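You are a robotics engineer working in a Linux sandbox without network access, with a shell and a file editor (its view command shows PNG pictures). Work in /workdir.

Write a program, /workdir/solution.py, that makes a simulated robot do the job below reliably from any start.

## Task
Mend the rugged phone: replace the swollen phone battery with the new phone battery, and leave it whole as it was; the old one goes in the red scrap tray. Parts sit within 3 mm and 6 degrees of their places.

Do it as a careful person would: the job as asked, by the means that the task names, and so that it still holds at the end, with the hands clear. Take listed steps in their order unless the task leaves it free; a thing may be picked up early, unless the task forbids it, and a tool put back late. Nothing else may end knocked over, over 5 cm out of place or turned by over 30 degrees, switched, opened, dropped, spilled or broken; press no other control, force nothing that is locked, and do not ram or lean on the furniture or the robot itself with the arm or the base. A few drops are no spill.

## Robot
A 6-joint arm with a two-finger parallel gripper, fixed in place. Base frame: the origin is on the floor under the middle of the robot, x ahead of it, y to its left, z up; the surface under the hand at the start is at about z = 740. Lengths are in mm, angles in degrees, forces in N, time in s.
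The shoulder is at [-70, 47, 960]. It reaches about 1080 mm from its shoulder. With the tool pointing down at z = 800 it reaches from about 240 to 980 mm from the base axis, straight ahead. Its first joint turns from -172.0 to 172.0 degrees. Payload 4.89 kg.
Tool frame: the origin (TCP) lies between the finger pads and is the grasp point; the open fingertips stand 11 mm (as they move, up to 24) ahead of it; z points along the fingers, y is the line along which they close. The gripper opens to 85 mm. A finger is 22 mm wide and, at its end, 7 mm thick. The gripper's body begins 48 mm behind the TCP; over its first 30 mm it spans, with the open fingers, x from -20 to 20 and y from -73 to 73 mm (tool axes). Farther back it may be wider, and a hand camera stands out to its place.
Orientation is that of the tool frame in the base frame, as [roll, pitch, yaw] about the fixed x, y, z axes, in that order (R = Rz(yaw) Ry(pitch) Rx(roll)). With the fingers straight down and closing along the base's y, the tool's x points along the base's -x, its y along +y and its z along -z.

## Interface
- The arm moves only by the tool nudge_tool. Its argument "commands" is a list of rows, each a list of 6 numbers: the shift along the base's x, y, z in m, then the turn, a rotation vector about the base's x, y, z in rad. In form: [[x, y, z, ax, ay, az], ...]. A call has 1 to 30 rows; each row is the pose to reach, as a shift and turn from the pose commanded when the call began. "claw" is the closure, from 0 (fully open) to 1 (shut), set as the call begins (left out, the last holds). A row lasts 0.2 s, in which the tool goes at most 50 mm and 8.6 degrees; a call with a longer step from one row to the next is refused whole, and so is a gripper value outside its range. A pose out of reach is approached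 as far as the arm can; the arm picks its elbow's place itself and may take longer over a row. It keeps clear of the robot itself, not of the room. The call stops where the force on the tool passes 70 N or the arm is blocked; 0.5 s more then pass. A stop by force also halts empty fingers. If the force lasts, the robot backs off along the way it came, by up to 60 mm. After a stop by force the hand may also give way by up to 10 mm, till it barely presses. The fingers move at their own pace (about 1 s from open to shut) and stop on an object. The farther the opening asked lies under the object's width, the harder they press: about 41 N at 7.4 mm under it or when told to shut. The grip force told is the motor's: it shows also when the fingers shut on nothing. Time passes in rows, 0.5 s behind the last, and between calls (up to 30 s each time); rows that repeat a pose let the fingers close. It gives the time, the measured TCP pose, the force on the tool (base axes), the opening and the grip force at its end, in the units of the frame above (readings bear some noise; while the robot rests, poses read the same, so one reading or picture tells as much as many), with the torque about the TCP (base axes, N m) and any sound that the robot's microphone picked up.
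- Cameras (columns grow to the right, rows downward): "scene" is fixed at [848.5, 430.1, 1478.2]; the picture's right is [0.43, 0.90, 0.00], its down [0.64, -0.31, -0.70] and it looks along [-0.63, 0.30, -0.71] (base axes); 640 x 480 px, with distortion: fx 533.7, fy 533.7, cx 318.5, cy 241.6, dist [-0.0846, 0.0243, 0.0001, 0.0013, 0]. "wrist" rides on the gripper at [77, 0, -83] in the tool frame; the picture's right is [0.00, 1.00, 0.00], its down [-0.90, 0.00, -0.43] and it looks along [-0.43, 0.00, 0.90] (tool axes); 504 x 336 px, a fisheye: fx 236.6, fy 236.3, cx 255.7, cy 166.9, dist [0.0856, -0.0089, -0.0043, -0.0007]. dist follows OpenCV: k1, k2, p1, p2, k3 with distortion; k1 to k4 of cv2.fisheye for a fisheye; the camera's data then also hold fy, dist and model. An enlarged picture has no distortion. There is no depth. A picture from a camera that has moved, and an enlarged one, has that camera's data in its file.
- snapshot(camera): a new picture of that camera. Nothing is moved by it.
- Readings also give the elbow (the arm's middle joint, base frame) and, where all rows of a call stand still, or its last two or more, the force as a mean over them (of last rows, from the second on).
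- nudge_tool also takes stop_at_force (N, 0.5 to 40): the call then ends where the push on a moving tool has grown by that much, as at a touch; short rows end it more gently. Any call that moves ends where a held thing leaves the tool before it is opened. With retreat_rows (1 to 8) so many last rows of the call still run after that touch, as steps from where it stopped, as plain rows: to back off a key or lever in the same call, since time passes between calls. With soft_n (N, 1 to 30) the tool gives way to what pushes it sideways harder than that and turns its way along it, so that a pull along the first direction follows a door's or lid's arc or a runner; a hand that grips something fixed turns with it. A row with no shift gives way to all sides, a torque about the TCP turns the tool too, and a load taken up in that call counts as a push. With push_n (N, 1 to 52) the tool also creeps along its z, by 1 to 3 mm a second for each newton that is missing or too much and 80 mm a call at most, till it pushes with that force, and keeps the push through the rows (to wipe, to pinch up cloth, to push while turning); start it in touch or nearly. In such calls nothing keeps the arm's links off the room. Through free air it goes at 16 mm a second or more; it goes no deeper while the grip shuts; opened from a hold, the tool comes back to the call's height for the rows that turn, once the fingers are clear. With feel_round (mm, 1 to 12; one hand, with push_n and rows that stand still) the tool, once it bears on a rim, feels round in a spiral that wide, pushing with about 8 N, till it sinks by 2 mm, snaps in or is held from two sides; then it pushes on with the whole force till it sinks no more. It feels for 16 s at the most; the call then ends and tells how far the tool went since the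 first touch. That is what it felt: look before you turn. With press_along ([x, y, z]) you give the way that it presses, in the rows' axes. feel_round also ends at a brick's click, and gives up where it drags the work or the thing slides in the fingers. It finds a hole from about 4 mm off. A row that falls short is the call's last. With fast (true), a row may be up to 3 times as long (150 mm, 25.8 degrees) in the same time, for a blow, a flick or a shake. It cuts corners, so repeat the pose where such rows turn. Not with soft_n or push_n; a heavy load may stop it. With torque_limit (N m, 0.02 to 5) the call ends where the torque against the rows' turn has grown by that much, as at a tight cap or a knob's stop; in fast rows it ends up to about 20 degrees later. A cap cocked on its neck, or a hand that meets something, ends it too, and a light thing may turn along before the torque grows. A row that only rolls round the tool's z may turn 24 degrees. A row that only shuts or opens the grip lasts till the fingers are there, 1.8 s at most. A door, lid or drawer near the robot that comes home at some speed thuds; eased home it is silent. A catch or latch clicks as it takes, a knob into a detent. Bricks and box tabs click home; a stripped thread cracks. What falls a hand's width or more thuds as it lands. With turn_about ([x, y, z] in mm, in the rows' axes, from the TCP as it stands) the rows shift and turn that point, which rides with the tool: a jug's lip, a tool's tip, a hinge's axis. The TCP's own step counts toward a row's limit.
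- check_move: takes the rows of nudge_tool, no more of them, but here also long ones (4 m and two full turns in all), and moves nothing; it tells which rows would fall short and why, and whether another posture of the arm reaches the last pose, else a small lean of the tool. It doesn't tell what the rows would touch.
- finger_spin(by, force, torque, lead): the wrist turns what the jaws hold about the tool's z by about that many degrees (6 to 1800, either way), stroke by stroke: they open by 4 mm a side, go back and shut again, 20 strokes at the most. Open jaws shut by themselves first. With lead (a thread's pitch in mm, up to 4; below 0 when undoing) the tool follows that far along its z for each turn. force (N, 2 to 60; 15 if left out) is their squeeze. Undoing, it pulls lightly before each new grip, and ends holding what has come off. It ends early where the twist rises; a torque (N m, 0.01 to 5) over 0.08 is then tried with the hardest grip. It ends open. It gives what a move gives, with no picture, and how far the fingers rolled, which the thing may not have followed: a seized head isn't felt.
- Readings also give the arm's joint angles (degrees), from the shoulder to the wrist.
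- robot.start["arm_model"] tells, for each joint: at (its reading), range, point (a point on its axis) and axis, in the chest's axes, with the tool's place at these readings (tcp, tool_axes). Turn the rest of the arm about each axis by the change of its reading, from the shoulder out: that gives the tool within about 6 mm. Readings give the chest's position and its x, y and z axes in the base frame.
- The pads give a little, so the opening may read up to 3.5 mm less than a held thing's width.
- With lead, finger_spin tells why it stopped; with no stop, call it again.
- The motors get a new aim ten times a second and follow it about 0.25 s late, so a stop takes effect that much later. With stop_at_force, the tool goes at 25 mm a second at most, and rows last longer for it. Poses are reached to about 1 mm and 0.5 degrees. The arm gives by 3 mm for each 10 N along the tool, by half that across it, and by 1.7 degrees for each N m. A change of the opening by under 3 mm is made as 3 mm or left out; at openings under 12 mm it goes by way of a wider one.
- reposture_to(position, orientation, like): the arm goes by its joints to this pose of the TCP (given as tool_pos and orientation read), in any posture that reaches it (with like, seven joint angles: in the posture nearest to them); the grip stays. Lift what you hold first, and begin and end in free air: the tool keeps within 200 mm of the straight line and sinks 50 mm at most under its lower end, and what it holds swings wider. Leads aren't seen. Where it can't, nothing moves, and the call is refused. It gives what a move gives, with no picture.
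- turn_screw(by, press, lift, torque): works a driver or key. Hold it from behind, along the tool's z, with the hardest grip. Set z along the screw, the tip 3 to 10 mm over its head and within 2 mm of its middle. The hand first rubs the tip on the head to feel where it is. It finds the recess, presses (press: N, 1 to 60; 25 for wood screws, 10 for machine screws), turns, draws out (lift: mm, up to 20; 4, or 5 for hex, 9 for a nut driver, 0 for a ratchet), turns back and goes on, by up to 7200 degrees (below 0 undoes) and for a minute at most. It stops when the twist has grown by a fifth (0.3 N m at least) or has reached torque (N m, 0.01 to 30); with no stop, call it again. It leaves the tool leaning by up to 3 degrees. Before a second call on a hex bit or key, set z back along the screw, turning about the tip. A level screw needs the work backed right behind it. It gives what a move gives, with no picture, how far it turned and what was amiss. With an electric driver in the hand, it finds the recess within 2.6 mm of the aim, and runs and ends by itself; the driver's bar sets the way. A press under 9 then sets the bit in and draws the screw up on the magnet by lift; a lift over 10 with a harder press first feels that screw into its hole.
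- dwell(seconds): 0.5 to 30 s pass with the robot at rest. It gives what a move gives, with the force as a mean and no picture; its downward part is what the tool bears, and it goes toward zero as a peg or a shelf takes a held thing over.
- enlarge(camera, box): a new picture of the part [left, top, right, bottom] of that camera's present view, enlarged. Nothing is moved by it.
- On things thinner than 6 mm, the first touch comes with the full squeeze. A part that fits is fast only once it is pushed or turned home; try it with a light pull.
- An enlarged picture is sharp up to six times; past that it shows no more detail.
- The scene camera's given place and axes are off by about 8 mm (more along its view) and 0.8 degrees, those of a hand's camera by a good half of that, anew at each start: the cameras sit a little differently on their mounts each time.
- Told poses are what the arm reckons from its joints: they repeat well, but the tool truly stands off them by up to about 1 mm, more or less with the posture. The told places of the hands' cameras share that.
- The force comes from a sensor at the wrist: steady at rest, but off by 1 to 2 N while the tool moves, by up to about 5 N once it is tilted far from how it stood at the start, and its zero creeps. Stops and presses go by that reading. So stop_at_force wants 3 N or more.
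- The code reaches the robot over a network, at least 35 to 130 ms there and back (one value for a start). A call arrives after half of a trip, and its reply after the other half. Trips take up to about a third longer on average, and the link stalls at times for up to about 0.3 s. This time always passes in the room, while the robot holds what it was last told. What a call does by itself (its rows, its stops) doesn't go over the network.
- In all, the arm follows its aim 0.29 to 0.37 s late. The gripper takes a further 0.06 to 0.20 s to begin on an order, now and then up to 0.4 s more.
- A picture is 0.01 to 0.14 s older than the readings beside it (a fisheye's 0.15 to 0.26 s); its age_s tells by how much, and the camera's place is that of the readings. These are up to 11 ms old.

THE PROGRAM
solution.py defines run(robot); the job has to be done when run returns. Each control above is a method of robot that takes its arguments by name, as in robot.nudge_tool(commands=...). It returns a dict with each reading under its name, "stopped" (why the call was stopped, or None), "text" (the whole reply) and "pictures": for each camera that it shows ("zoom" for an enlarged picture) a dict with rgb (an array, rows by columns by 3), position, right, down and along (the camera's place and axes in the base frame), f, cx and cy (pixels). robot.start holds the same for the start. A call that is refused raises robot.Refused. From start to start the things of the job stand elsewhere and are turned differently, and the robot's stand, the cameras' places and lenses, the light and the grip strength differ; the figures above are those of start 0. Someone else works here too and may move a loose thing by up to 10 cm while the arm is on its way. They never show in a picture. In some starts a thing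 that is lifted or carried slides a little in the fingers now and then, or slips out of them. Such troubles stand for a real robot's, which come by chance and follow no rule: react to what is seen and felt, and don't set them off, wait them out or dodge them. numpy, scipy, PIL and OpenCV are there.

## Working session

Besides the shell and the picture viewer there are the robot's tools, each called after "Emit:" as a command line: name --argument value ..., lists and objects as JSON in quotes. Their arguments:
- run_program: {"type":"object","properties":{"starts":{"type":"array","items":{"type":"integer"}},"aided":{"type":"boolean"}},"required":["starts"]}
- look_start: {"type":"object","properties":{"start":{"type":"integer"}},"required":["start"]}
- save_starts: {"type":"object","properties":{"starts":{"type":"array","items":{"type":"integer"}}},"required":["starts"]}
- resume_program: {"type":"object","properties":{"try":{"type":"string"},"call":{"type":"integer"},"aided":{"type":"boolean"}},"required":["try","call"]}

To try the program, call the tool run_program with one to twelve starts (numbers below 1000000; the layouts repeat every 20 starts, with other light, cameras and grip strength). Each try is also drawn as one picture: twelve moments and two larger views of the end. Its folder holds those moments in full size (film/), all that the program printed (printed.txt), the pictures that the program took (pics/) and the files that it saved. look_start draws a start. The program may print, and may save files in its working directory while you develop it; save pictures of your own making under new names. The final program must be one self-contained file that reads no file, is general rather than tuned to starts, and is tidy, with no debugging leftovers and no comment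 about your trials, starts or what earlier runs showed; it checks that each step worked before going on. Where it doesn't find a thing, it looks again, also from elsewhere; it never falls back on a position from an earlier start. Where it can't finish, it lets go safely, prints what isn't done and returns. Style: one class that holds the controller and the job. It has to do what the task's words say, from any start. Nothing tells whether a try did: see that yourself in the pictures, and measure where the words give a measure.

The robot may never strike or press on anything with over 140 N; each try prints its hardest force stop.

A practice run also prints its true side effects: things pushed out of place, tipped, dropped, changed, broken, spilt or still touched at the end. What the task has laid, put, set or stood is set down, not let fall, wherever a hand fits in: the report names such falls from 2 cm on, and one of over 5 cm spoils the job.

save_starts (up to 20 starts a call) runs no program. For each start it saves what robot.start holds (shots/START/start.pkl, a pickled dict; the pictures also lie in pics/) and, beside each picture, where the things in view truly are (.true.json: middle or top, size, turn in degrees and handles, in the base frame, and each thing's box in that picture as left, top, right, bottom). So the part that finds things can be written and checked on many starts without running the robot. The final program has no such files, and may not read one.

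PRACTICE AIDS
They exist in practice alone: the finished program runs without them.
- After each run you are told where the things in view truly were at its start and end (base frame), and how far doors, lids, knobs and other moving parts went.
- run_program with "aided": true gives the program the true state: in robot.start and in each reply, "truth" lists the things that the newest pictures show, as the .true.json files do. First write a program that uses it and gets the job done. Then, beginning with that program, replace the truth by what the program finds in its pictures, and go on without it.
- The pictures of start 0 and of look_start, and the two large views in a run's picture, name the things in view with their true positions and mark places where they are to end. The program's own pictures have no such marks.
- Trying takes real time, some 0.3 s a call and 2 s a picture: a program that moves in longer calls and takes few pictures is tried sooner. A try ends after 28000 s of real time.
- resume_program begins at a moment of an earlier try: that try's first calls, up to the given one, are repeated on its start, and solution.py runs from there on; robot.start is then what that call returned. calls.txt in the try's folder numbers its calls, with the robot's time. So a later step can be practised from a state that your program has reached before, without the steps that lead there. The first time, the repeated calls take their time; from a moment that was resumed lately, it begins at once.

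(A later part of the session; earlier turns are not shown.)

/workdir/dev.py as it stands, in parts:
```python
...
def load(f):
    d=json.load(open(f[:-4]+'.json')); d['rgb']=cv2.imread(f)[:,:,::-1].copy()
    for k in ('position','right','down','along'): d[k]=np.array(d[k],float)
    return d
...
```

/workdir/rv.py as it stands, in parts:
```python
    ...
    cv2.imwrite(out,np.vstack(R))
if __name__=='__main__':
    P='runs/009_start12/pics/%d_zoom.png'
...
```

View /workdir/v/m.png

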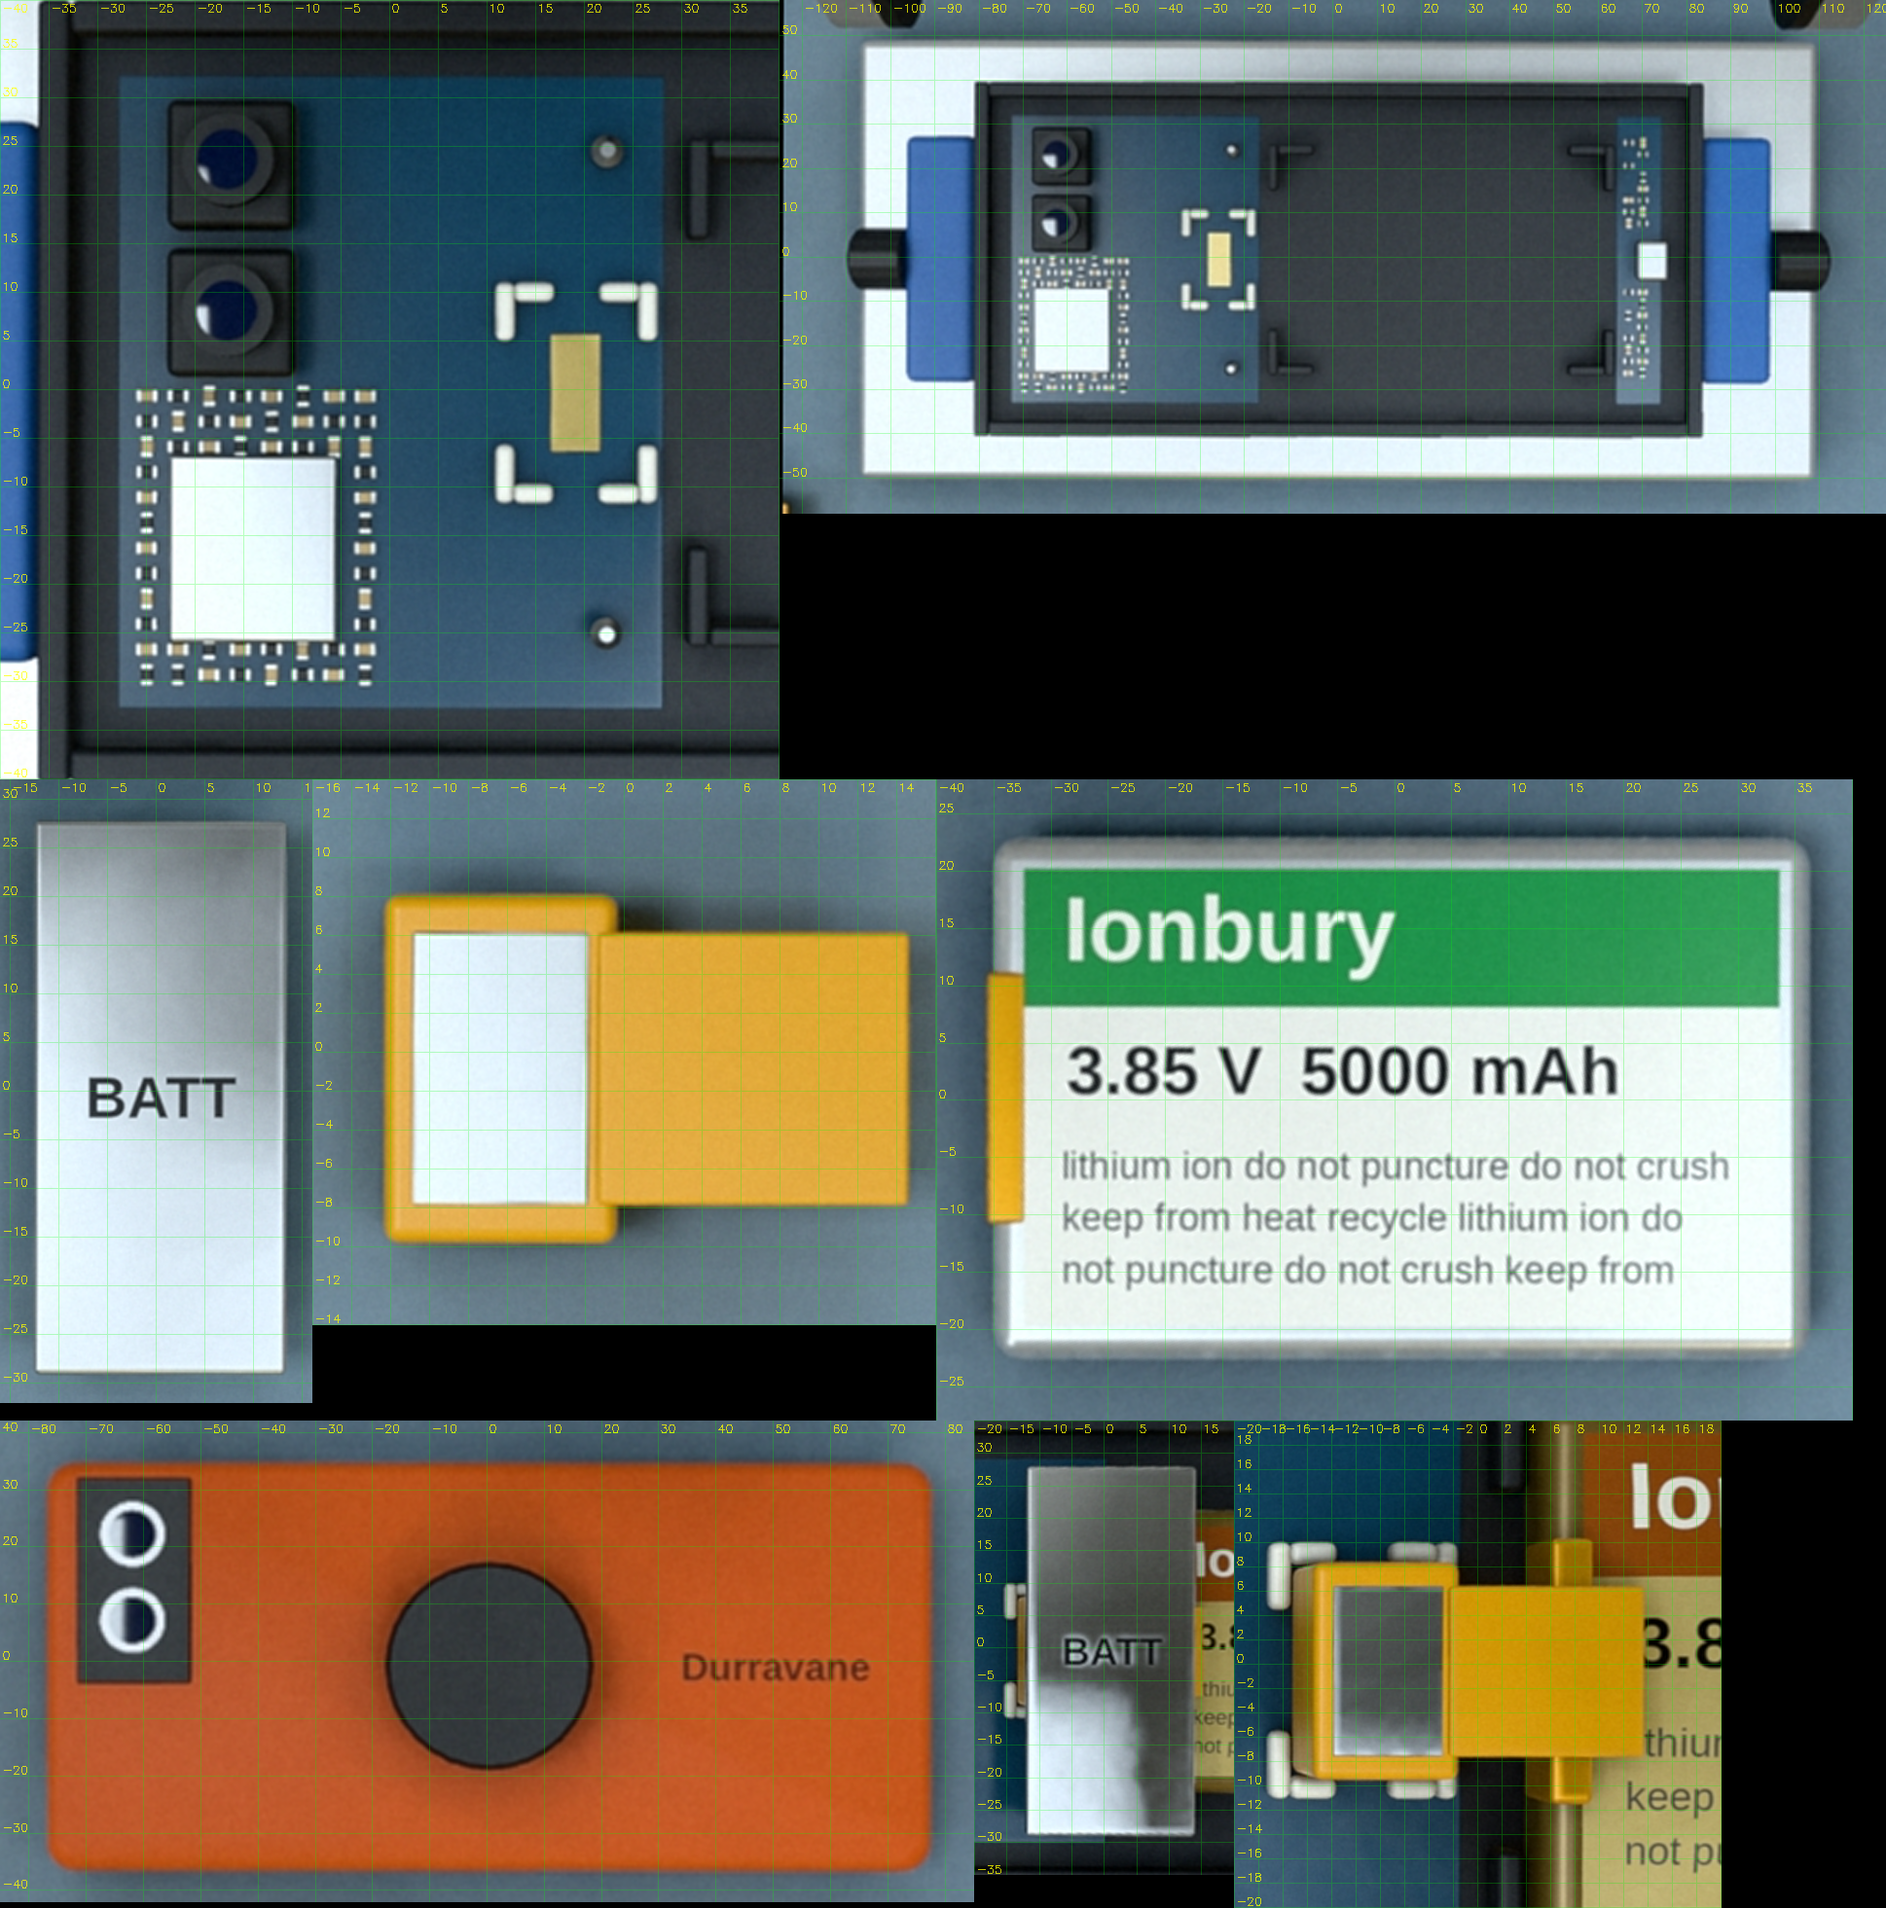

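```bash
mkdir -p /workdir/src; cd /workdir; cat > src/vision.py <<'E'
from types import SimpleNamespace

import cv2
import numpy as np
from scipy.spatial.transform import Rotation

# ---------------------------------------------------------------------------------------------
# Poses are 4 x 4 matrices; lengths are in mm and angles in degrees.
# ---------------------------------------------------------------------------------------------


def pose(position=(0, 0, 0), turn=(0, 0, 0)):
    """The pose with this position and rotation vector."""
    matrix = np.eye(4)
    matrix[:3, :3] = Rotation.from_rotvec(turn, degrees=True).as_matrix()
    matrix[:3, 3] = position
    return matrix


def level(x=0.0, y=0.0, z=0.0, yaw=0.0):
    return pose((x, y, z), (0, 0, yaw))


def turn_of(matrix):
    return Rotation.from_matrix(matrix[:3, :3]).as_rotvec(degrees=True)


def yaw_of(matrix):
    return np.degrees(np.arctan2(matrix[1, 0], matrix[0, 0]))


def tilt_of(matrix):
    return np.degrees(np.arccos(np.clip(matrix[2, 2], -1, 1)))


def between(first, second):
    """The second pose in the frame of the first."""
    return np.linalg.inv(first) @ second


def apply(matrix, points):
    return np.asarray(points, float) @ matrix[:3, :3].T + matrix[:3, 3]


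def wrap(angle):
    return (angle + 180) % 360 - 180


# ---------------------------------------------------------------------------------------------
# Shapes. A shape is a table of edge points: place, outward normal, the colour in which the
# inside exceeds the outside (zero for any contrast), and the radius of a rounded silhouette.
# ---------------------------------------------------------------------------------------------

WARM = np.array([0.707, 0.0, -0.707])
GREEN = np.array([-0.707, 0.707, 0.0])
LIGHT = np.full(3, 0.577)
ANY = np.zeros(3)


def line(start, end, z, colour, gap, radius=0.0):
    """A straight edge whose inside is on the left."""
    start, end = np.array(start, float), np.array(end, float)
    length = np.linalg.norm(end - start)
    count = max(2, round(length / gap))
    dx, dy = (end - start) / length
    return np.array([[*(start + (end - start) * (i + 0.5) / count), z, dy, -dx, 0, *colour, radius]
                     for i in range(count)])


def box(x0, x1, y0, y1, z, colour, gap, radius=0.0, corner=0.5, sides="SENW"):
    ends = {"S": ((x0 + corner, y0), (x1 - corner, y0)), "E": ((x1, y0 + corner), (x1, y1 - corner)),
            "N": ((x1 - corner, y1), (x0 + corner, y1)), "W": ((x0, y1 - corner), (x0, y0 + corner))}
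    return np.vstack([line(*ends[side], z, colour, gap, radius) for side in sides])


def ring(x, y, r, z, colour, count, radius=0.0):
    angles = np.linspace(0, 2 * np.pi, count, endpoint=False)
    return np.array([[x + r * c, y + r * s, z, c, s, 0, *colour, radius]
                     for c, s in zip(np.cos(angles), np.sin(angles))])


#SHAPES

# ---------------------------------------------------------------------------------------------
# Vision. A view is an undistorted picture with the pose of its camera.
# ---------------------------------------------------------------------------------------------


def project(view, points):
    local = (points - view.camera[:3, 3]) @ view.camera[:3, :3]
    return view.f * local[..., :2] / np.maximum(local[..., 2:], 1.0) + view.centre


def in_sight(view, points):
    """Which points lie inside the picture and aren't behind a finger."""
    pixels = project(view, points)
    seen = np.all((pixels > 2) & (pixels < np.array(view.rgb.shape[1::-1]) - 3), axis=-1)
    if view.tool is not None:
        to_tool = np.linalg.inv(view.tool)
        eye = apply(to_tool, view.camera[:3, 3])
        ray = apply(to_tool, points) - eye
        for face in (12.0, -12.0):
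            share = (face - eye[0]) / np.minimum(ray[..., 0], -1e-6)
            y, z = np.abs(eye[1] + share * ray[..., 1]), eye[2] + share * ray[..., 2]
            finger = (y > view.opening / 2 + 0.8) & (y < view.opening / 2 + 12 + 1.3 * (view.tip - z))
            seen &= ~((share < 1) & (z < view.tip + 1) & (finger | (z < -45)))
    return seen


def sample(view, points, blur):
    """The colours at a 2-D array of points, smoothed over `blur` pixels."""
    pixels = project(view, points).astype(np.float32)
    image = cv2.GaussianBlur(view.rgb, (0, 0), max(blur, 0.4))
    return cv2.remap(image, pixels[..., 0], pixels[..., 1], cv2.INTER_LINEAR, borderMode=cv2.BORDER_REPLICATE)


def pixel_size(view, point):
    return float((point - view.camera[:3, 3]) @ view.camera[:3, 2]) / view.f


def plan(view, frame, half, cell):
    """The picture as seen from straight above the frame's xy plane, and where it is valid."""
    x, y = np.meshgrid(np.arange(-half[0], half[0] + cell / 2, cell), np.arange(-half[1], half[1] + cell / 2, cell))
    points = apply(frame, np.dstack([x, y, np.zeros_like(x)]))
    return sample(view, points, 0.5 * cell / max(pixel_size(view, frame[:3, 3]), 0.01)), in_sight(view, points)


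def edge_hits(view, edges, place, reach):
    """Looks across each visible edge of a shape for the strongest fitting step in colour."""
    eye = apply(np.linalg.inv(place), view.camera[:3, 3])
    points, normals, radius = edges[:, :3], edges[:, 3:6], edges[:, 9:]
    along = np.cross([0, 0, 1], normals)
    outward = np.cross(along, eye - points)
    outward /= np.linalg.norm(outward, axis=1, keepdims=True)
    points = points + radius * outward
    keep = in_sight(view, apply(place, points)) & ((radius[:, 0] == 0) | (outward[:, 2] > -0.05))
    if keep.sum() < 8:
        return None
    points, normals, along, colours = points[keep], normals[keep], along[keep], edges[keep, 6:9]
    size = pixel_size(view, apply(place, points.mean(0)))
    step = max(reach / 10, 0.5 * size)
    count = max(4, round(reach / step))
    across = np.arange(-count - 3, count + 4) * step
    strip = points[:, None] + across[None, :, None] * normals[:, None]
    strip = np.concatenate([strip + shift * max(step, 1.5 * size) * along[:, None] for shift in (-1, 0, 1)])
    profile = sample(view, apply(place, strip), 0.8 * step / size).reshape(3, len(points), -1, 3).mean(0)
    drop = profile[:, :-4] - profile[:, 4:]
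    strength = np.where(colours.any(1)[:, None], np.einsum("nsc,nc->ns", drop, colours), np.linalg.norm(drop, axis=2))
    offsets = across[3:-3]
    left, middle, right = strength[:, :-2], strength[:, 1:-1], strength[:, 2:]
    peaks = middle * (middle >= left) * (middle >= right)
    best = (np.sqrt(np.maximum(peaks, 0)) * (1 - 0.4 * (offsets / offsets[-1]) ** 2)).argmax(1)
    left, middle, right, peaks = (a[np.arange(len(points)), best] for a in (left, middle, right, peaks))
    offset = offsets[best] + step * np.clip(0.5 * (left - right) / np.minimum(left - 2 * middle + right, -1e-6), -1, 1)
    here = project(view, apply(place, points))
    tangent = project(view, apply(place, points + along)) - here
    normal = tangent[:, ::-1] * [1, -1] / np.linalg.norm(tangent, axis=1, keepdims=True)
    return SimpleNamespace(points=points, pixels=project(view, apply(place, points + offset[:, None] * normals)),
                           normal=normal, size=size, weight=np.clip((peaks - 5) / 12, 0, 1), index=np.flatnonzero(keep))


def misses(view, hits, place):
    """How far, in mm, the shape's edges lie from the steps that were found."""
    return ((project(view, apply(place, hits.points)) - hits.pixels) * hits.normal).sum(1) * hits.size


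def robust_fit(errors, weight, start, spread, scale):
    """Gauss-Newton with Cauchy weights; `spread` tells how far each parameter may be from zero."""
    values, pull = np.array(start, float), np.diag(np.asarray(spread, float) ** -2)
    for _ in range(5):
        error = errors(values)
        slope = np.column_stack([(errors(values + 0.01 * axis) - error) / 0.01 for axis in np.eye(len(values))])
        trust = weight / (1 + (error / scale) ** 2) ** 2 / (3 * scale) ** 2
        values -= np.linalg.solve(slope.T @ (slope * trust[:, None]) + pull, slope.T @ (trust * error) + pull @ values)
    return values


def fit(view, edges, guess, spread, reach=3.0):
    """Fits a shape near `guess`. The score is the share of its visible edges that the picture confirms."""
    values = np.zeros(6)
    finest = max(0.45, 2.5 * pixel_size(view, guess[:3, 3]))
    for span in np.geomspace(max(reach, finest), finest, 5):
        hits = edge_hits(view, edges, guess @ pose(values[:3], values[3:]), span)
        if hits is None:
            return SimpleNamespace(place=guess, score=0.0, hits=None)
        values = robust_fit(lambda v: misses(view, hits, guess @ pose(v[:3], v[3:])), hits.weight, values, spread,
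                            0.45 * span)
    place = guess @ pose(values[:3], values[3:])
    good = hits.weight * (np.abs(misses(view, hits, place)) < 0.5 * finest)
    return SimpleNamespace(place=place, score=good.sum() / max(len(good), 0.5 * len(edges)), hits=hits)


def candidates(view, edges, frame, half, cell, count=5):
    """The level poses, at the frame's height and within `half` of it, at which a shape's edges show best."""
    top = np.median(edges[:, 2])
    edges = edges[::max(1, len(edges) // 70)]
    points = edges[:, :2] + edges[:, 3:5] * edges[:, 9:]
    extent = np.linalg.norm(points, axis=1).max()
    margin, width = int(extent / cell) + 2, 2 * int(half / cell) + 1
    image, valid = plan(view, frame @ level(z=top), [(width // 2 + margin) * cell] * 2, cell)
    image = cv2.GaussianBlur(image, (0, 0), 0.9)
    valid = cv2.erode(valid.astype(np.float32), np.ones((3, 3)))
    gx, gy = (cv2.Sobel(image, cv2.CV_32F, *order) / 4 for order in ((1, 0), (0, 1)))
    answers = {}

    def answer(colour, sector):
        if (colour, sector) not in answers:
            c, s = np.float32(np.cos(sector * np.pi / 8)), np.float32(np.sin(sector * np.pi / 8))
            across, along = -(c * gx + s * gy), c * gy - s * gx
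            across, along = (g @ np.float32(colour) if any(colour) else np.linalg.norm(g, axis=2) for g in (across, along))
            contrast = np.maximum(across - 1.5 * np.abs(along), 0)
            answers[colour, sector] = cv2.dilate(valid * contrast / (contrast + 8), np.ones((2, 2)))
        return answers[colour, sector]

    best, best_yaw = np.zeros((width, width), np.float32), np.zeros((width, width))
    headings = np.degrees(np.arctan2(edges[:, 4], edges[:, 3]))
    for yaw in np.arange(0, 360, min(10, np.degrees(2 * cell / extent))):
        shifts = np.round(points @ level(yaw=yaw)[:2, :2].T / cell).astype(int) + margin
        total = np.zeros_like(best)
        for (dx, dy), heading, colour in zip(shifts, headings, edges[:, 6:9]):
            total += answer(tuple(colour), round((heading + yaw) / 22.5) % 16)[dy:dy + width, dx:dx + width]
        best_yaw[total > best] = yaw
        best = np.maximum(best, total)
    found = []
    for _ in range(count):
        row, column = np.unravel_index(best.argmax(), best.shape)
        if best[row, column] < 0.15 * len(edges):
            break
        found.append(frame @ level((column - width // 2) * cell, (row - width // 2) * cell, 0, best_yaw[row, column]))
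        cv2.circle(best, (int(column), int(row)), int(0.4 * extent / cell) + 1, 0, -1)
    return found
E
cat > src/shapes.py <<'E'
def battery_edges(stripe):
    return np.vstack([box(-33, 33, 8, 20, 9.1, stripe, 2.5),
                      box(-33, 33, -20, 8.5, 9.1, LIGHT, 2.5, sides="SE"),
                      box(-36.1, -32.9, -11, 11, 9.3, WARM, 1.5, sides="SEN")])

SHAPES = dict(
 cover=np.vstack([box(-75, 75, -33, 33, 12.6, WARM, 5, radius=3, corner=4),
                  box(-73, -53, -3, 33, 15.8, -WARM, 2.5, sides="SEW"),
                  ring(0, 0, 17, 26.5, -WARM, 36, radius=0.5)]),
 shield=box(-12.8, 12.8, -28.3, 28.3, 12, ANY, 1.5),
 plug=np.vstack([box(-4.5, 4.5, -7, 7, 10, -WARM, 0.8),
                 box(6.5, 21, -7, 7, 10, WARM, 0.8, sides="SEN")]),
 new=battery_edges(GREEN), old=battery_edges(-LIGHT),
 board=np.vstack([box(-73, -17, -32.5, 32.5, 0.6, -WARM, 2), box(-28.5, -23.5, -6, 6, 0.8, WARM, 1.5)]),
)
E
cat > vt.py <<'E'
import json, glob, sys, time
src=open('/workdir/src/vision.py').read().replace('#SHAPES',open('/workdir/src/shapes.py').read()); exec(src)
np.set_printoptions(suppress=True,precision=2,linewidth=200)
def loadv(f,dl=np.zeros(6),opening=85):
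    d=json.load(open(f[:-4]+'.json')); R=np.c_[d['right'],d['down'],d['along']]; u,_,v=np.linalg.svd(R)
    cam=np.eye(4); cam[:3,:3]=u@v; cam[:3,3]=d['position']
    M=np.eye(4); M[:3,:3]=np.array([[0,1,0],[-.9034,0,-.4288],[-.4288,0,.9034]]).T; M[:3,3]=[75.8,-.73,-83]
    return SimpleNamespace(rgb=cv2.imread(f)[:,:,::-1].astype(np.float32),camera=cam@pose(dl[:3],dl[3:]),told=cam,f=d['f'],centre=np.array([d['cx'],d['cy']]),tool=cam@np.linalg.inv(M),opening=opening,tip=np.interp(opening,[0,20,28,36.3,46.5,60.9,70.5,85.2],[24,24,23.6,23,21.7,18.7,16.1,11]))
def p6(T): return np.r_[T[:3,3],Rotation.from_matrix(T[:3,:3]).as_euler('xyz',degrees=True)]
def draw(v,r,W=400):
    k=W/v.rgb.shape[1]; im=cv2.resize(v.rgb[:,:,::-1].astype(np.uint8),None,fx=k,fy=k,interpolation=cv2.INTER_AREA if k<1 else cv2.INTER_CUBIC)
    if r is not None and r.hits is not None:
        m=misses(v,r.hits,r.place)
        for u,w,e in zip(project(v,apply(r.place,r.hits.points)),r.hits.weight,m):
            cv2.circle(im,tuple(np.round(((u+.5)*k-.5)*16).astype(int)),20,(0,255,0) if w>.5 and abs(e)<max(.22,1.25*r.hits.size) else (255,0,255),-1,cv2.LINE_AA,4)
    return im
def sheet(ims,n,out='/workdir/v/m.png'):
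    H=max(i.shape[0] for i in ims); ims=[np.pad(i,((0,H-i.shape[0]),(0,0),(0,0))) for i in ims]
    while len(ims)%n: ims.append(ims[0]*0)
    cv2.imwrite(out,np.vstack([np.hstack(ims[i:i+n]) for i in range(0,len(ims),n)]))
def groups(E):
    g=np.r_[0,np.cumsum((np.linalg.norm(np.diff(E[:,3:6],axis=0),axis=1)>.5)|(np.abs(np.diff(E[:,2]))>.01))]; return g
E
cat > t1.py <<'E'
from vt import *
dl=np.load('dl12.npy'); P='runs/009_start12/pics/%03d_zoom.png'; Q='runs/007_start12/pics/%03d_zoom.png'; S='runs/005_start12/pics/%03d_zoom.png'
sets=[('cover',[P%i for i in (193,195,197,200,202)],level(381,398,740)),('shield',[P%i for i in (158,160,162,165,167)]+[Q%127],level(164,440,740)),('shield',[S%i for i in (39,40,43,44)]+[(Q%60,56.7)],level(289,595,762)),
('plug',[P%i for i in (170,173,175,177,179)]+[Q%127],level(158.5,530,740)),('plug',[Q%71,Q%74,(Q%83,18)],level(284,595,762)),('new',[P%i for i in (183,185,187,189)],level(349,718,740,-20)),('old',[Q%95,(Q%105,45.9)],level(333,595,762)),('board',[P%i for i in (145,147,150,152,154)]+[Q%71,Q%95,Q%125,S%39],level(310,595,762))]
ims=[]
for name,fs,T in sets:
    E=SHAPES[name]; g=groups(E); print(name)
    for f in fs:
        v=loadv(f[0],dl,f[1]) if isinstance(f,tuple) else loadv(f,dl)
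        t=time.time(); r=fit(v,E,T,[3,3,.2,.1,.1,3],2); r2=fit(v,E,r.place,[3,3,10,10,10,3],1); t=time.time()-t
        h=r.hits; n_img=project(v,apply(r.place,h.points+E[h.index,3:6]))-project(v,apply(r.place,h.points)); m=-misses(v,h,r.place)/h.size/(n_img*h.normal).sum(1)
        print('  ',p6(r.place)[[0,1,2,5]],'%.2f'%r.score,p6(r2.place),'%.2f'%r2.score,np.array([np.median(m[(g[h.index]==k)&(h.weight>.5)]) if ((g[h.index]==k)&(h.weight>.5)).sum()>1 else np.nan for k in range(g.max()+1)]))
        ims.append(draw(v,r,240))
print(t); sheet(ims,8)
E
python3 t1.py
```

```text
cover
   [381.58 397.23 739.99  -0.09] 0.82 [381.93 397.15 738.55  -0.31  -0.81  -0.09] 0.92 [ 0.01 -0.04 -0.04  0.11 -0.08  0.72 -0.91 -0.24]
   [382.53 397.28 739.98  -0.1 ] 0.88 [382.59 397.26 739.6   -0.09   0.2   -0.1 ] 0.89 [-0.02 -0.58 -0.04   nan -0.06  0.01 -0.11 -0.68]
   [381.89 397.25 739.98  -0.18] 0.81 [382.11 398.14 738.7    1.35  -0.48  -0.68] 0.89 [  nan -0.14  0.14  0.11  0.16  0.66 -0.84 -0.57]
   [382.03 397.31 739.99  -0.13] 1.00 [382.04 397.21 739.95  -0.64   0.36  -0.11] 1.00 [ 0.01   nan -0.02  1.   -0.15  0.1   0.   -0.19]
   [381.46 397.05 739.98  -0.12] 0.86 [381.78 397.09 738.58  -0.01  -0.74  -0.12] 0.92 [ 0.01 -0.03 -0.07  0.17 -0.05  0.85 -0.81 -0.25]
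shield
   [164.43 439.66 739.96   0.02] 0.84 [164.39 439.21 738.78  -2.29   0.21  -0.03] 0.99 [-0.05 -0.2  -0.29 -0.05]
   [164.27 439.58 739.98  -0.25] 0.85 [165.09 439.41 739.01   0.16  -0.38  -0.15] 1.00 [-0.02 -0.03 -0.38 -0.02]
   [164.32 439.3  740.05  -0.11] 1.00 [164.27 438.64 740.96  -0.26   0.18  -0.09] 1.00 [0.05 0.12 0.13 0.07]
   [164.66 439.5  739.95  -0.02] 0.85 [163.95 439.3  738.91  -0.06  -0.09  -0.01] 1.00 [-0.01 -0.08 -0.41 -0.13]
   [164.49 439.42 739.97  -0.15] 1.00 [164.21 439.6  739.36   1.47   1.45  -0.11] 1.00 [-0.   -0.14  0.01 -0.07]
   [164.01 439.48 739.98  -0.28] 1.00 [164.27 439.32 739.39   0.79  -0.13   0.02] 1.00 [-0.22 -0.06 -0.3  -0.03]
shield
   [290.09 594.63 762.03  -0.05] 0.97 [290.21 594.68 762.43   0.67  -0.93   0.03] 0.99 [0.07 0.18 0.09 0.02]
   [290.3  594.74 762.05  -0.18] 0.97 [290.4  594.75 762.16   0.18  -0.67  -0.16] 0.97 [0.02 0.08 0.01 0.05]
   [289.95 594.23 762.03  -0.23] 0.92 [289.82 593.73 763.17   0.17  -0.16  -0.16] 0.98 [0.09 0.17 0.55 0.12]
   [289.94 594.34 762.06  -0.13] 0.84 [289.82 593.85 763.03  -0.07  -0.2   -0.2 ] 1.00 [0.02 0.12 0.37 0.11]
   [289.93 594.11 762.02  -0.23] 0.85 [290.82 594.32 761.28   0.26  -1.2   -0.11] 0.93 [-0.33  0.2  -0.06  0.06]
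plug
   [159.59 529.61 740.01  -0.1 ] 1.00 [159.51 529.6  740.41  -0.05   0.47  -0.11] 1.00 [0.01 0.02 0.01 0.03 0.02 0.01 0.02]
   [159.45 529.31 740.01  -0.14] 1.00 [159.53 529.3  739.94  -0.05  -0.23  -0.14] 1.00 [ 0.    0.01  0.    0.04 -0.    0.04 -0.01]
   [159.63 529.33 740.01  -0.21] 1.00 [159.56 529.39 740.22   1.17   0.44  -0.05] 1.00 [ 0.05  0.05  0.1   0.03  0.16 -0.    0.11]
   [160.21 529.16 740.    -0.13] 1.00 [160.21 529.17 740.07   0.1    0.21  -0.12] 1.00 [-0.01  0.01 -0.    0.04  0.01  0.03  0.  ]
   [159.62 529.17 740.    -0.13] 1.00 [159.51 529.18 740.11   0.08   0.67  -0.12] 1.00 [-0.01  0.03  0.01  0.    0.02 -0.01  0.01]
   [159.38 529.07 740.    -0.1 ] 1.00 [159.26 529.11 740.21   0.67   0.45   0.04] 1.00 [ 0.04  0.11  0.06  0.03  0.03 -0.06  0.02]
plug
   [283.62 594.43 762.01  -0.22] 1.00 [283.57 594.34 762.14  -0.6    0.03  -0.25] 1.00 [ 0.   -0.01  0.01  0.01  0.    0.03 -0.01]
   [283.8  595.08 762.03   0.16] 0.77 [283.72 594.35 762.47   1.29   0.47  -0.02] 0.91 [0.25 0.03 0.05 0.08  nan 0.06 0.22]
   [284.09 594.47 762.02  -0.22] 0.96 [283.98 594.44 762.18  -0.22  -0.31  -0.25] 0.96 [ 0.02  0.02  0.03  0.12  0.01  0.07 -0.01]
new
   [349.2  718.18 740.01 -20.02] 0.75 [349.17 717.91 740.48  -1.74  -0.9  -20.07] 0.75 [-0.01  0.03 -0.02 -0.12   nan  0.1  -0.16 -0.11 -0.14]
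   [349.05 718.14 740.03 -20.07] 1.00 [348.91 717.9  740.39  -0.1   -0.11 -20.15] 1.00 [-0.08  0.   -0.02 -0.11  0.03  0.09  0.18 -0.12 -0.33]
   [349.08 717.92 740.01 -20.07] 1.00 [349.1  717.83 740.13  -0.18   0.1  -20.03] 1.00 [-0.06 -0.05 -0.05 -0.05 -0.    0.06  0.11 -0.11 -0.26]
   [349.54 718.01 739.99 -20.09] 0.79 [349.5  717.83 739.79  -1.4   -0.68 -20.13] 0.79 [-0.02  0.05 -0.05 -0.16 -0.08   nan -0.12 -0.05 -0.2 ]
old
   [333.65 594.43 761.99  -0.07] 0.54 [334.04 594.51 760.48   0.38   0.55  -0.04] 0.65 [ 0.08   nan   nan   nan -0.24   nan -0.07 -0.   -0.04]
   [333.85 594.93 761.97  -0.06] 0.70 [334.62 594.83 760.92  -0.34  -0.62  -0.1 ] 0.71 [ 0.14 -0.52   nan   nan -0.16  0.04 -0.08  0.01 -0.11]
board
   [310.   594.5  761.99  -0.11] 0.82 [310.01 594.49 761.77   0.13   0.16  -0.11] 0.82 [-0.02 -0.   -0.02 -0.01  0.1   0.09  0.1   0.1 ]
   [309.63 594.1  761.94  -0.2 ] 0.90 [309.92 594.13 761.57   0.16  -0.14  -0.14] 0.90 [-0.1  -0.05 -0.1  -0.03  0.08  0.05  0.1   0.23]
   [309.98 593.85 761.97  -0.11] 0.89 [309.97 593.97 761.77   0.1    0.02  -0.11] 0.89 [-0.   -0.04 -0.01 -0.03  0.21  0.08  0.06  0.13]
   [310.62 594.21 761.96  -0.18] 0.58 [310.38 594.2  761.57   0.02   0.08  -0.19] 0.58 [-0.08  0.   -0.06 -0.06  0.13  0.16  0.15  0.2 ]
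   [310.11 594.62 762.    -0.1 ] 0.81 [310.1  594.65 762.03  -0.3   -0.02  -0.09] 0.81 [-0.01  0.   -0.01  0.01  0.09  0.08  0.09  0.11]
   [309.56 594.5  761.96  -0.15] 0.46 [309.74 594.41 761.45  -0.1   -0.19  -0.14] 0.63 [-0.05  0.   -0.26   nan   nan   nan   nan  0.44]
   [309.6  594.47 761.95  -0.08] 0.93 [309.7  594.48 761.78  -0.14  -0.47  -0.15] 0.93 [-0.15  0.   -0.07   nan  0.01  0.07  0.08  0.07]
   [310.07 594.39 761.94  -0.14] 0.98 [310.1  594.38 761.58   0.17  -0.05  -0.12] 0.98 [-0.09 -0.01 -0.08   nan  0.09  0.07  0.03  0.04]
   [310.13 594.41 761.96  -0.15] 0.58 [310.07 594.33 761.71   0.53  -0.31  -0.19] 0.59 [-0.15   nan -0.11 -0.01   nan   nan   nan   nan]
0.03568434715270996
```

View /workdir/v/m.png

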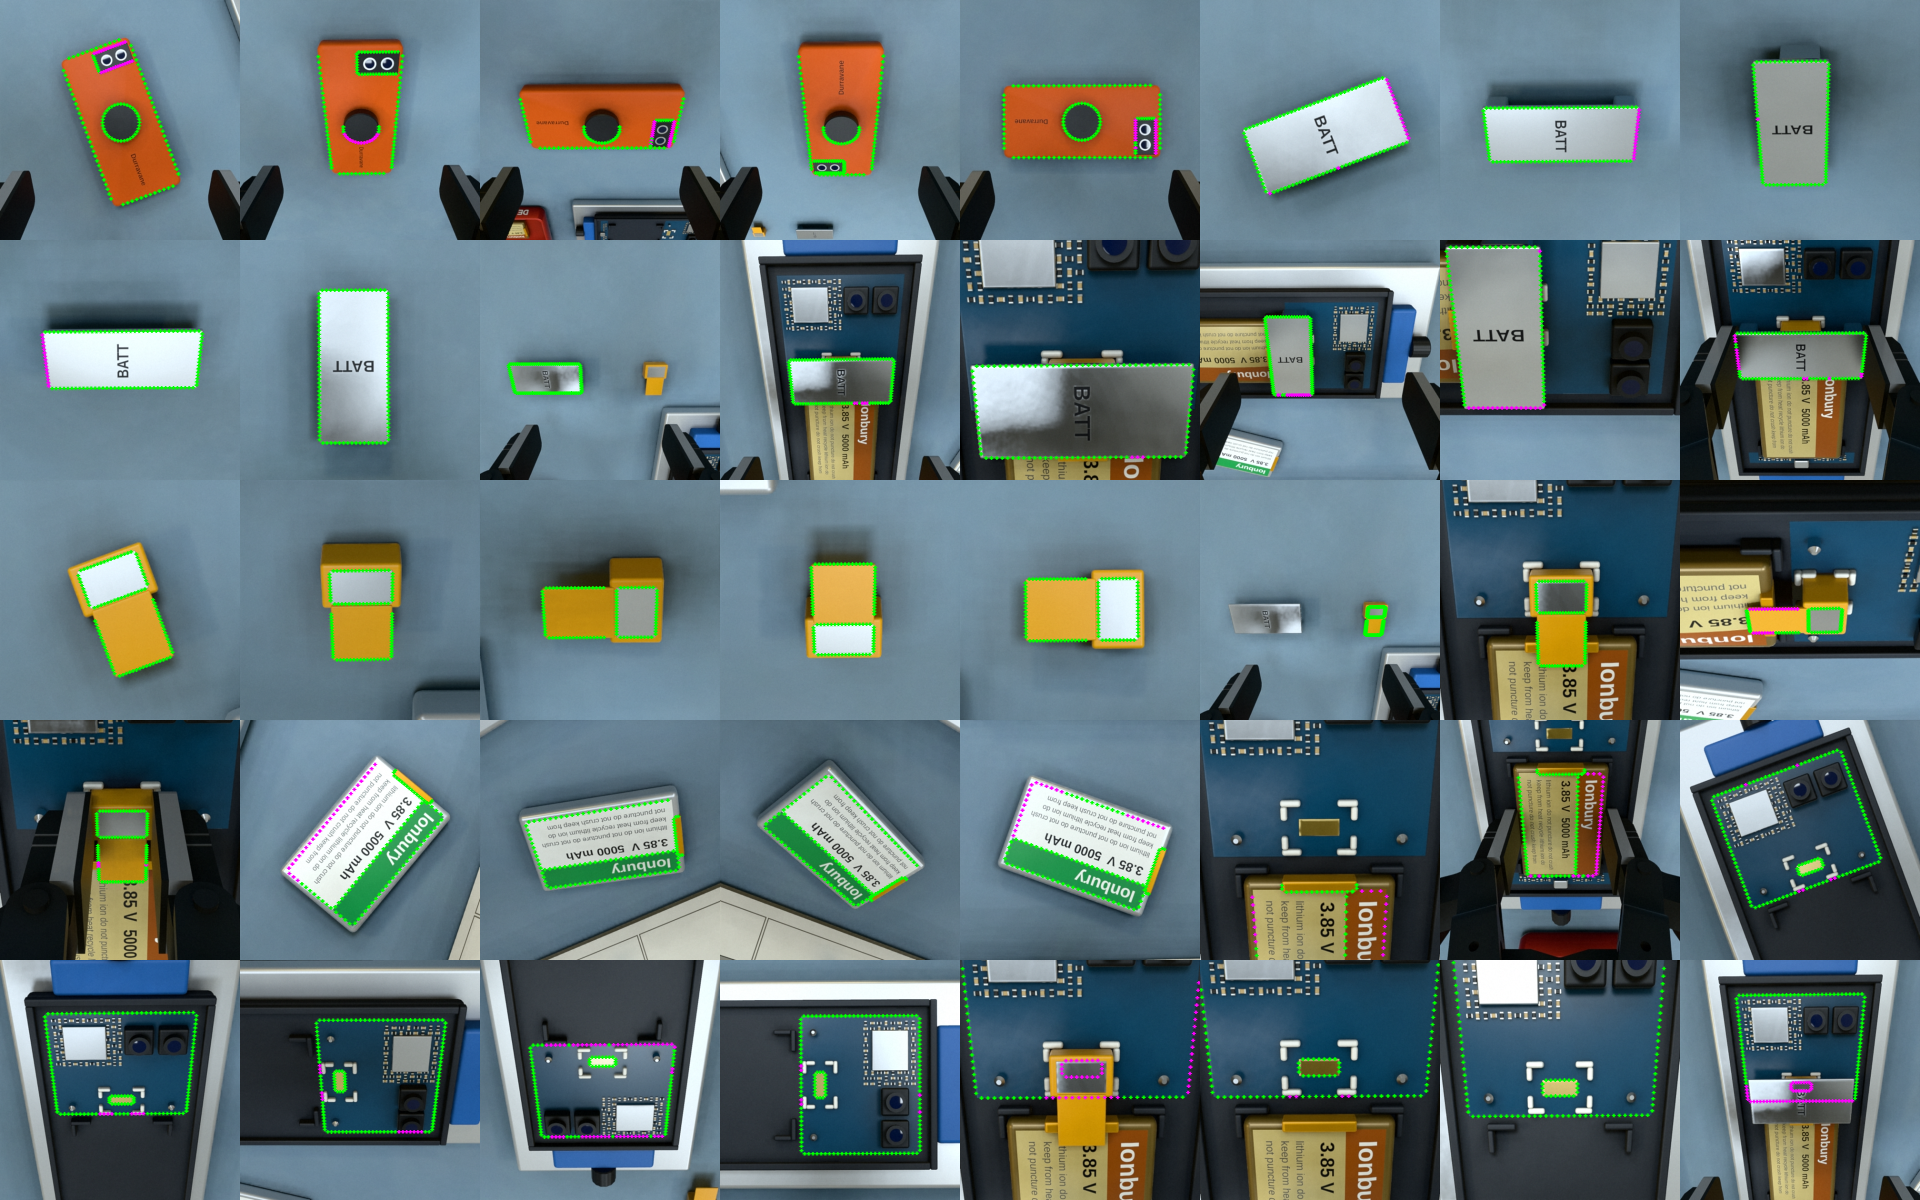

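```bash
cd /workdir; cat > tune.py <<'E'
from vt import *
from scipy.optimize import least_squares
def tune(make, x0, views, spread, names=None, prior=1.0, rounds=3):
    x=np.array(x0,float); x0=x.copy(); places=[T for v,T in views]
    for it in range(rounds):
        E=make(x); fits=[fit(v,E,T,spread,1.2) for (v,T) in views]
        def pts(v,E,place,idx):
            eye=apply(np.linalg.inv(place),v.camera[:3,3]); E=E[idx]; al=np.cross([0,0,1],E[:,3:6]); o=np.cross(al,eye-E[:,:3]); o/=np.linalg.norm(o,axis=1,keepdims=True); return E[:,:3]+E[:,9:]*o
        base=[np.r_[between(T,f.place)[:3,3],turn_of(between(T,f.place))] for (v,T),f in zip(views,fits)]
        def res(q):
            E=make(q[:len(x)]); out=[(q[:len(x)]-x0)/prior*.3]
            for i,((v,T),f) in enumerate(zip(views,fits)):
                p=q[len(x)+6*i:][:6]; h=f.hits; P=T@pose(p[:3],p[3:])
                out+= [((project(v,apply(P,pts(v,E,P,h.index)))-h.pixels)*h.normal).sum(1)*h.size*h.weight, p/np.array(spread)*.3]
            return np.concatenate(out)
        r=least_squares(res,np.r_[x,np.ravel(base)],loss='soft_l1',f_scale=.1,max_nfev=15); x=r.x[:len(x)]
        print(x, 'scores',np.mean([f.score for f in fits]).round(2))
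    return x
def N(start,end,z,colour,count,radius=0):
    return line(start,end,z,colour,np.linalg.norm(np.subtract(end,start))/count,radius)
def B(x0,x1,y0,y1,z,col,nx,ny,radius=0,c=.5,sides='SENW'):
    ends = {"S": ((x0 + c, y0), (x1 - c, y0)), "E": ((x1, y0 + c), (x1, y1 - c)), "N": ((x1 - c, y1), (x0 + c, y1)), "W": ((x0, y1 - c), (x0, y0 + c))}
    return np.vstack([N(*ends[s],z,col,nx if s in 'SN' else ny,radius) for s in sides])
def cover(q):
    r,zt,bx0,bx1,by0,bz,kr,kf,kz,by1=q
    return np.vstack([B(-78+r,78-r,-36+r,36-r,zt-r,WARM,28,12,r,4),B(bx0,bx1,by0,by1,bz,-WARM,8,14),ring(0,0,kr-kf,kz-kf,-WARM,36,kf)])
if __name__=='__main__':
    dl=np.load('dl12.npy'); P='runs/009_start12/pics/%03d_zoom.png'
    V=[(loadv(P%i,dl),level(382,397.2,740)) for i in (193,195,197,200,202)]+[(loadv('runs/004_start12/pics/%03d_zoom.png'%i,dl),level(310,594.5,762)) for i in (3,7)]
    tune(cover,[3,15.6,-72,-52,-3,15.8,17.5,1.5,27,33],V,[3,3,.2,.1,.1,3])
E
python3 tune.py
```

```text
[  3.85  16.38 -71.91 -52.06  -2.89  16.05  17.31   1.38  27.1   32.86] scores 1.0
[  2.99  15.63 -72.08 -52.19  -2.9   15.6   17.34   1.47  26.79  32.97] scores 1.0
[  3.88  16.41 -71.91 -52.06  -2.9   16.07  17.31   1.38  27.1   32.87] scores 1.0
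```

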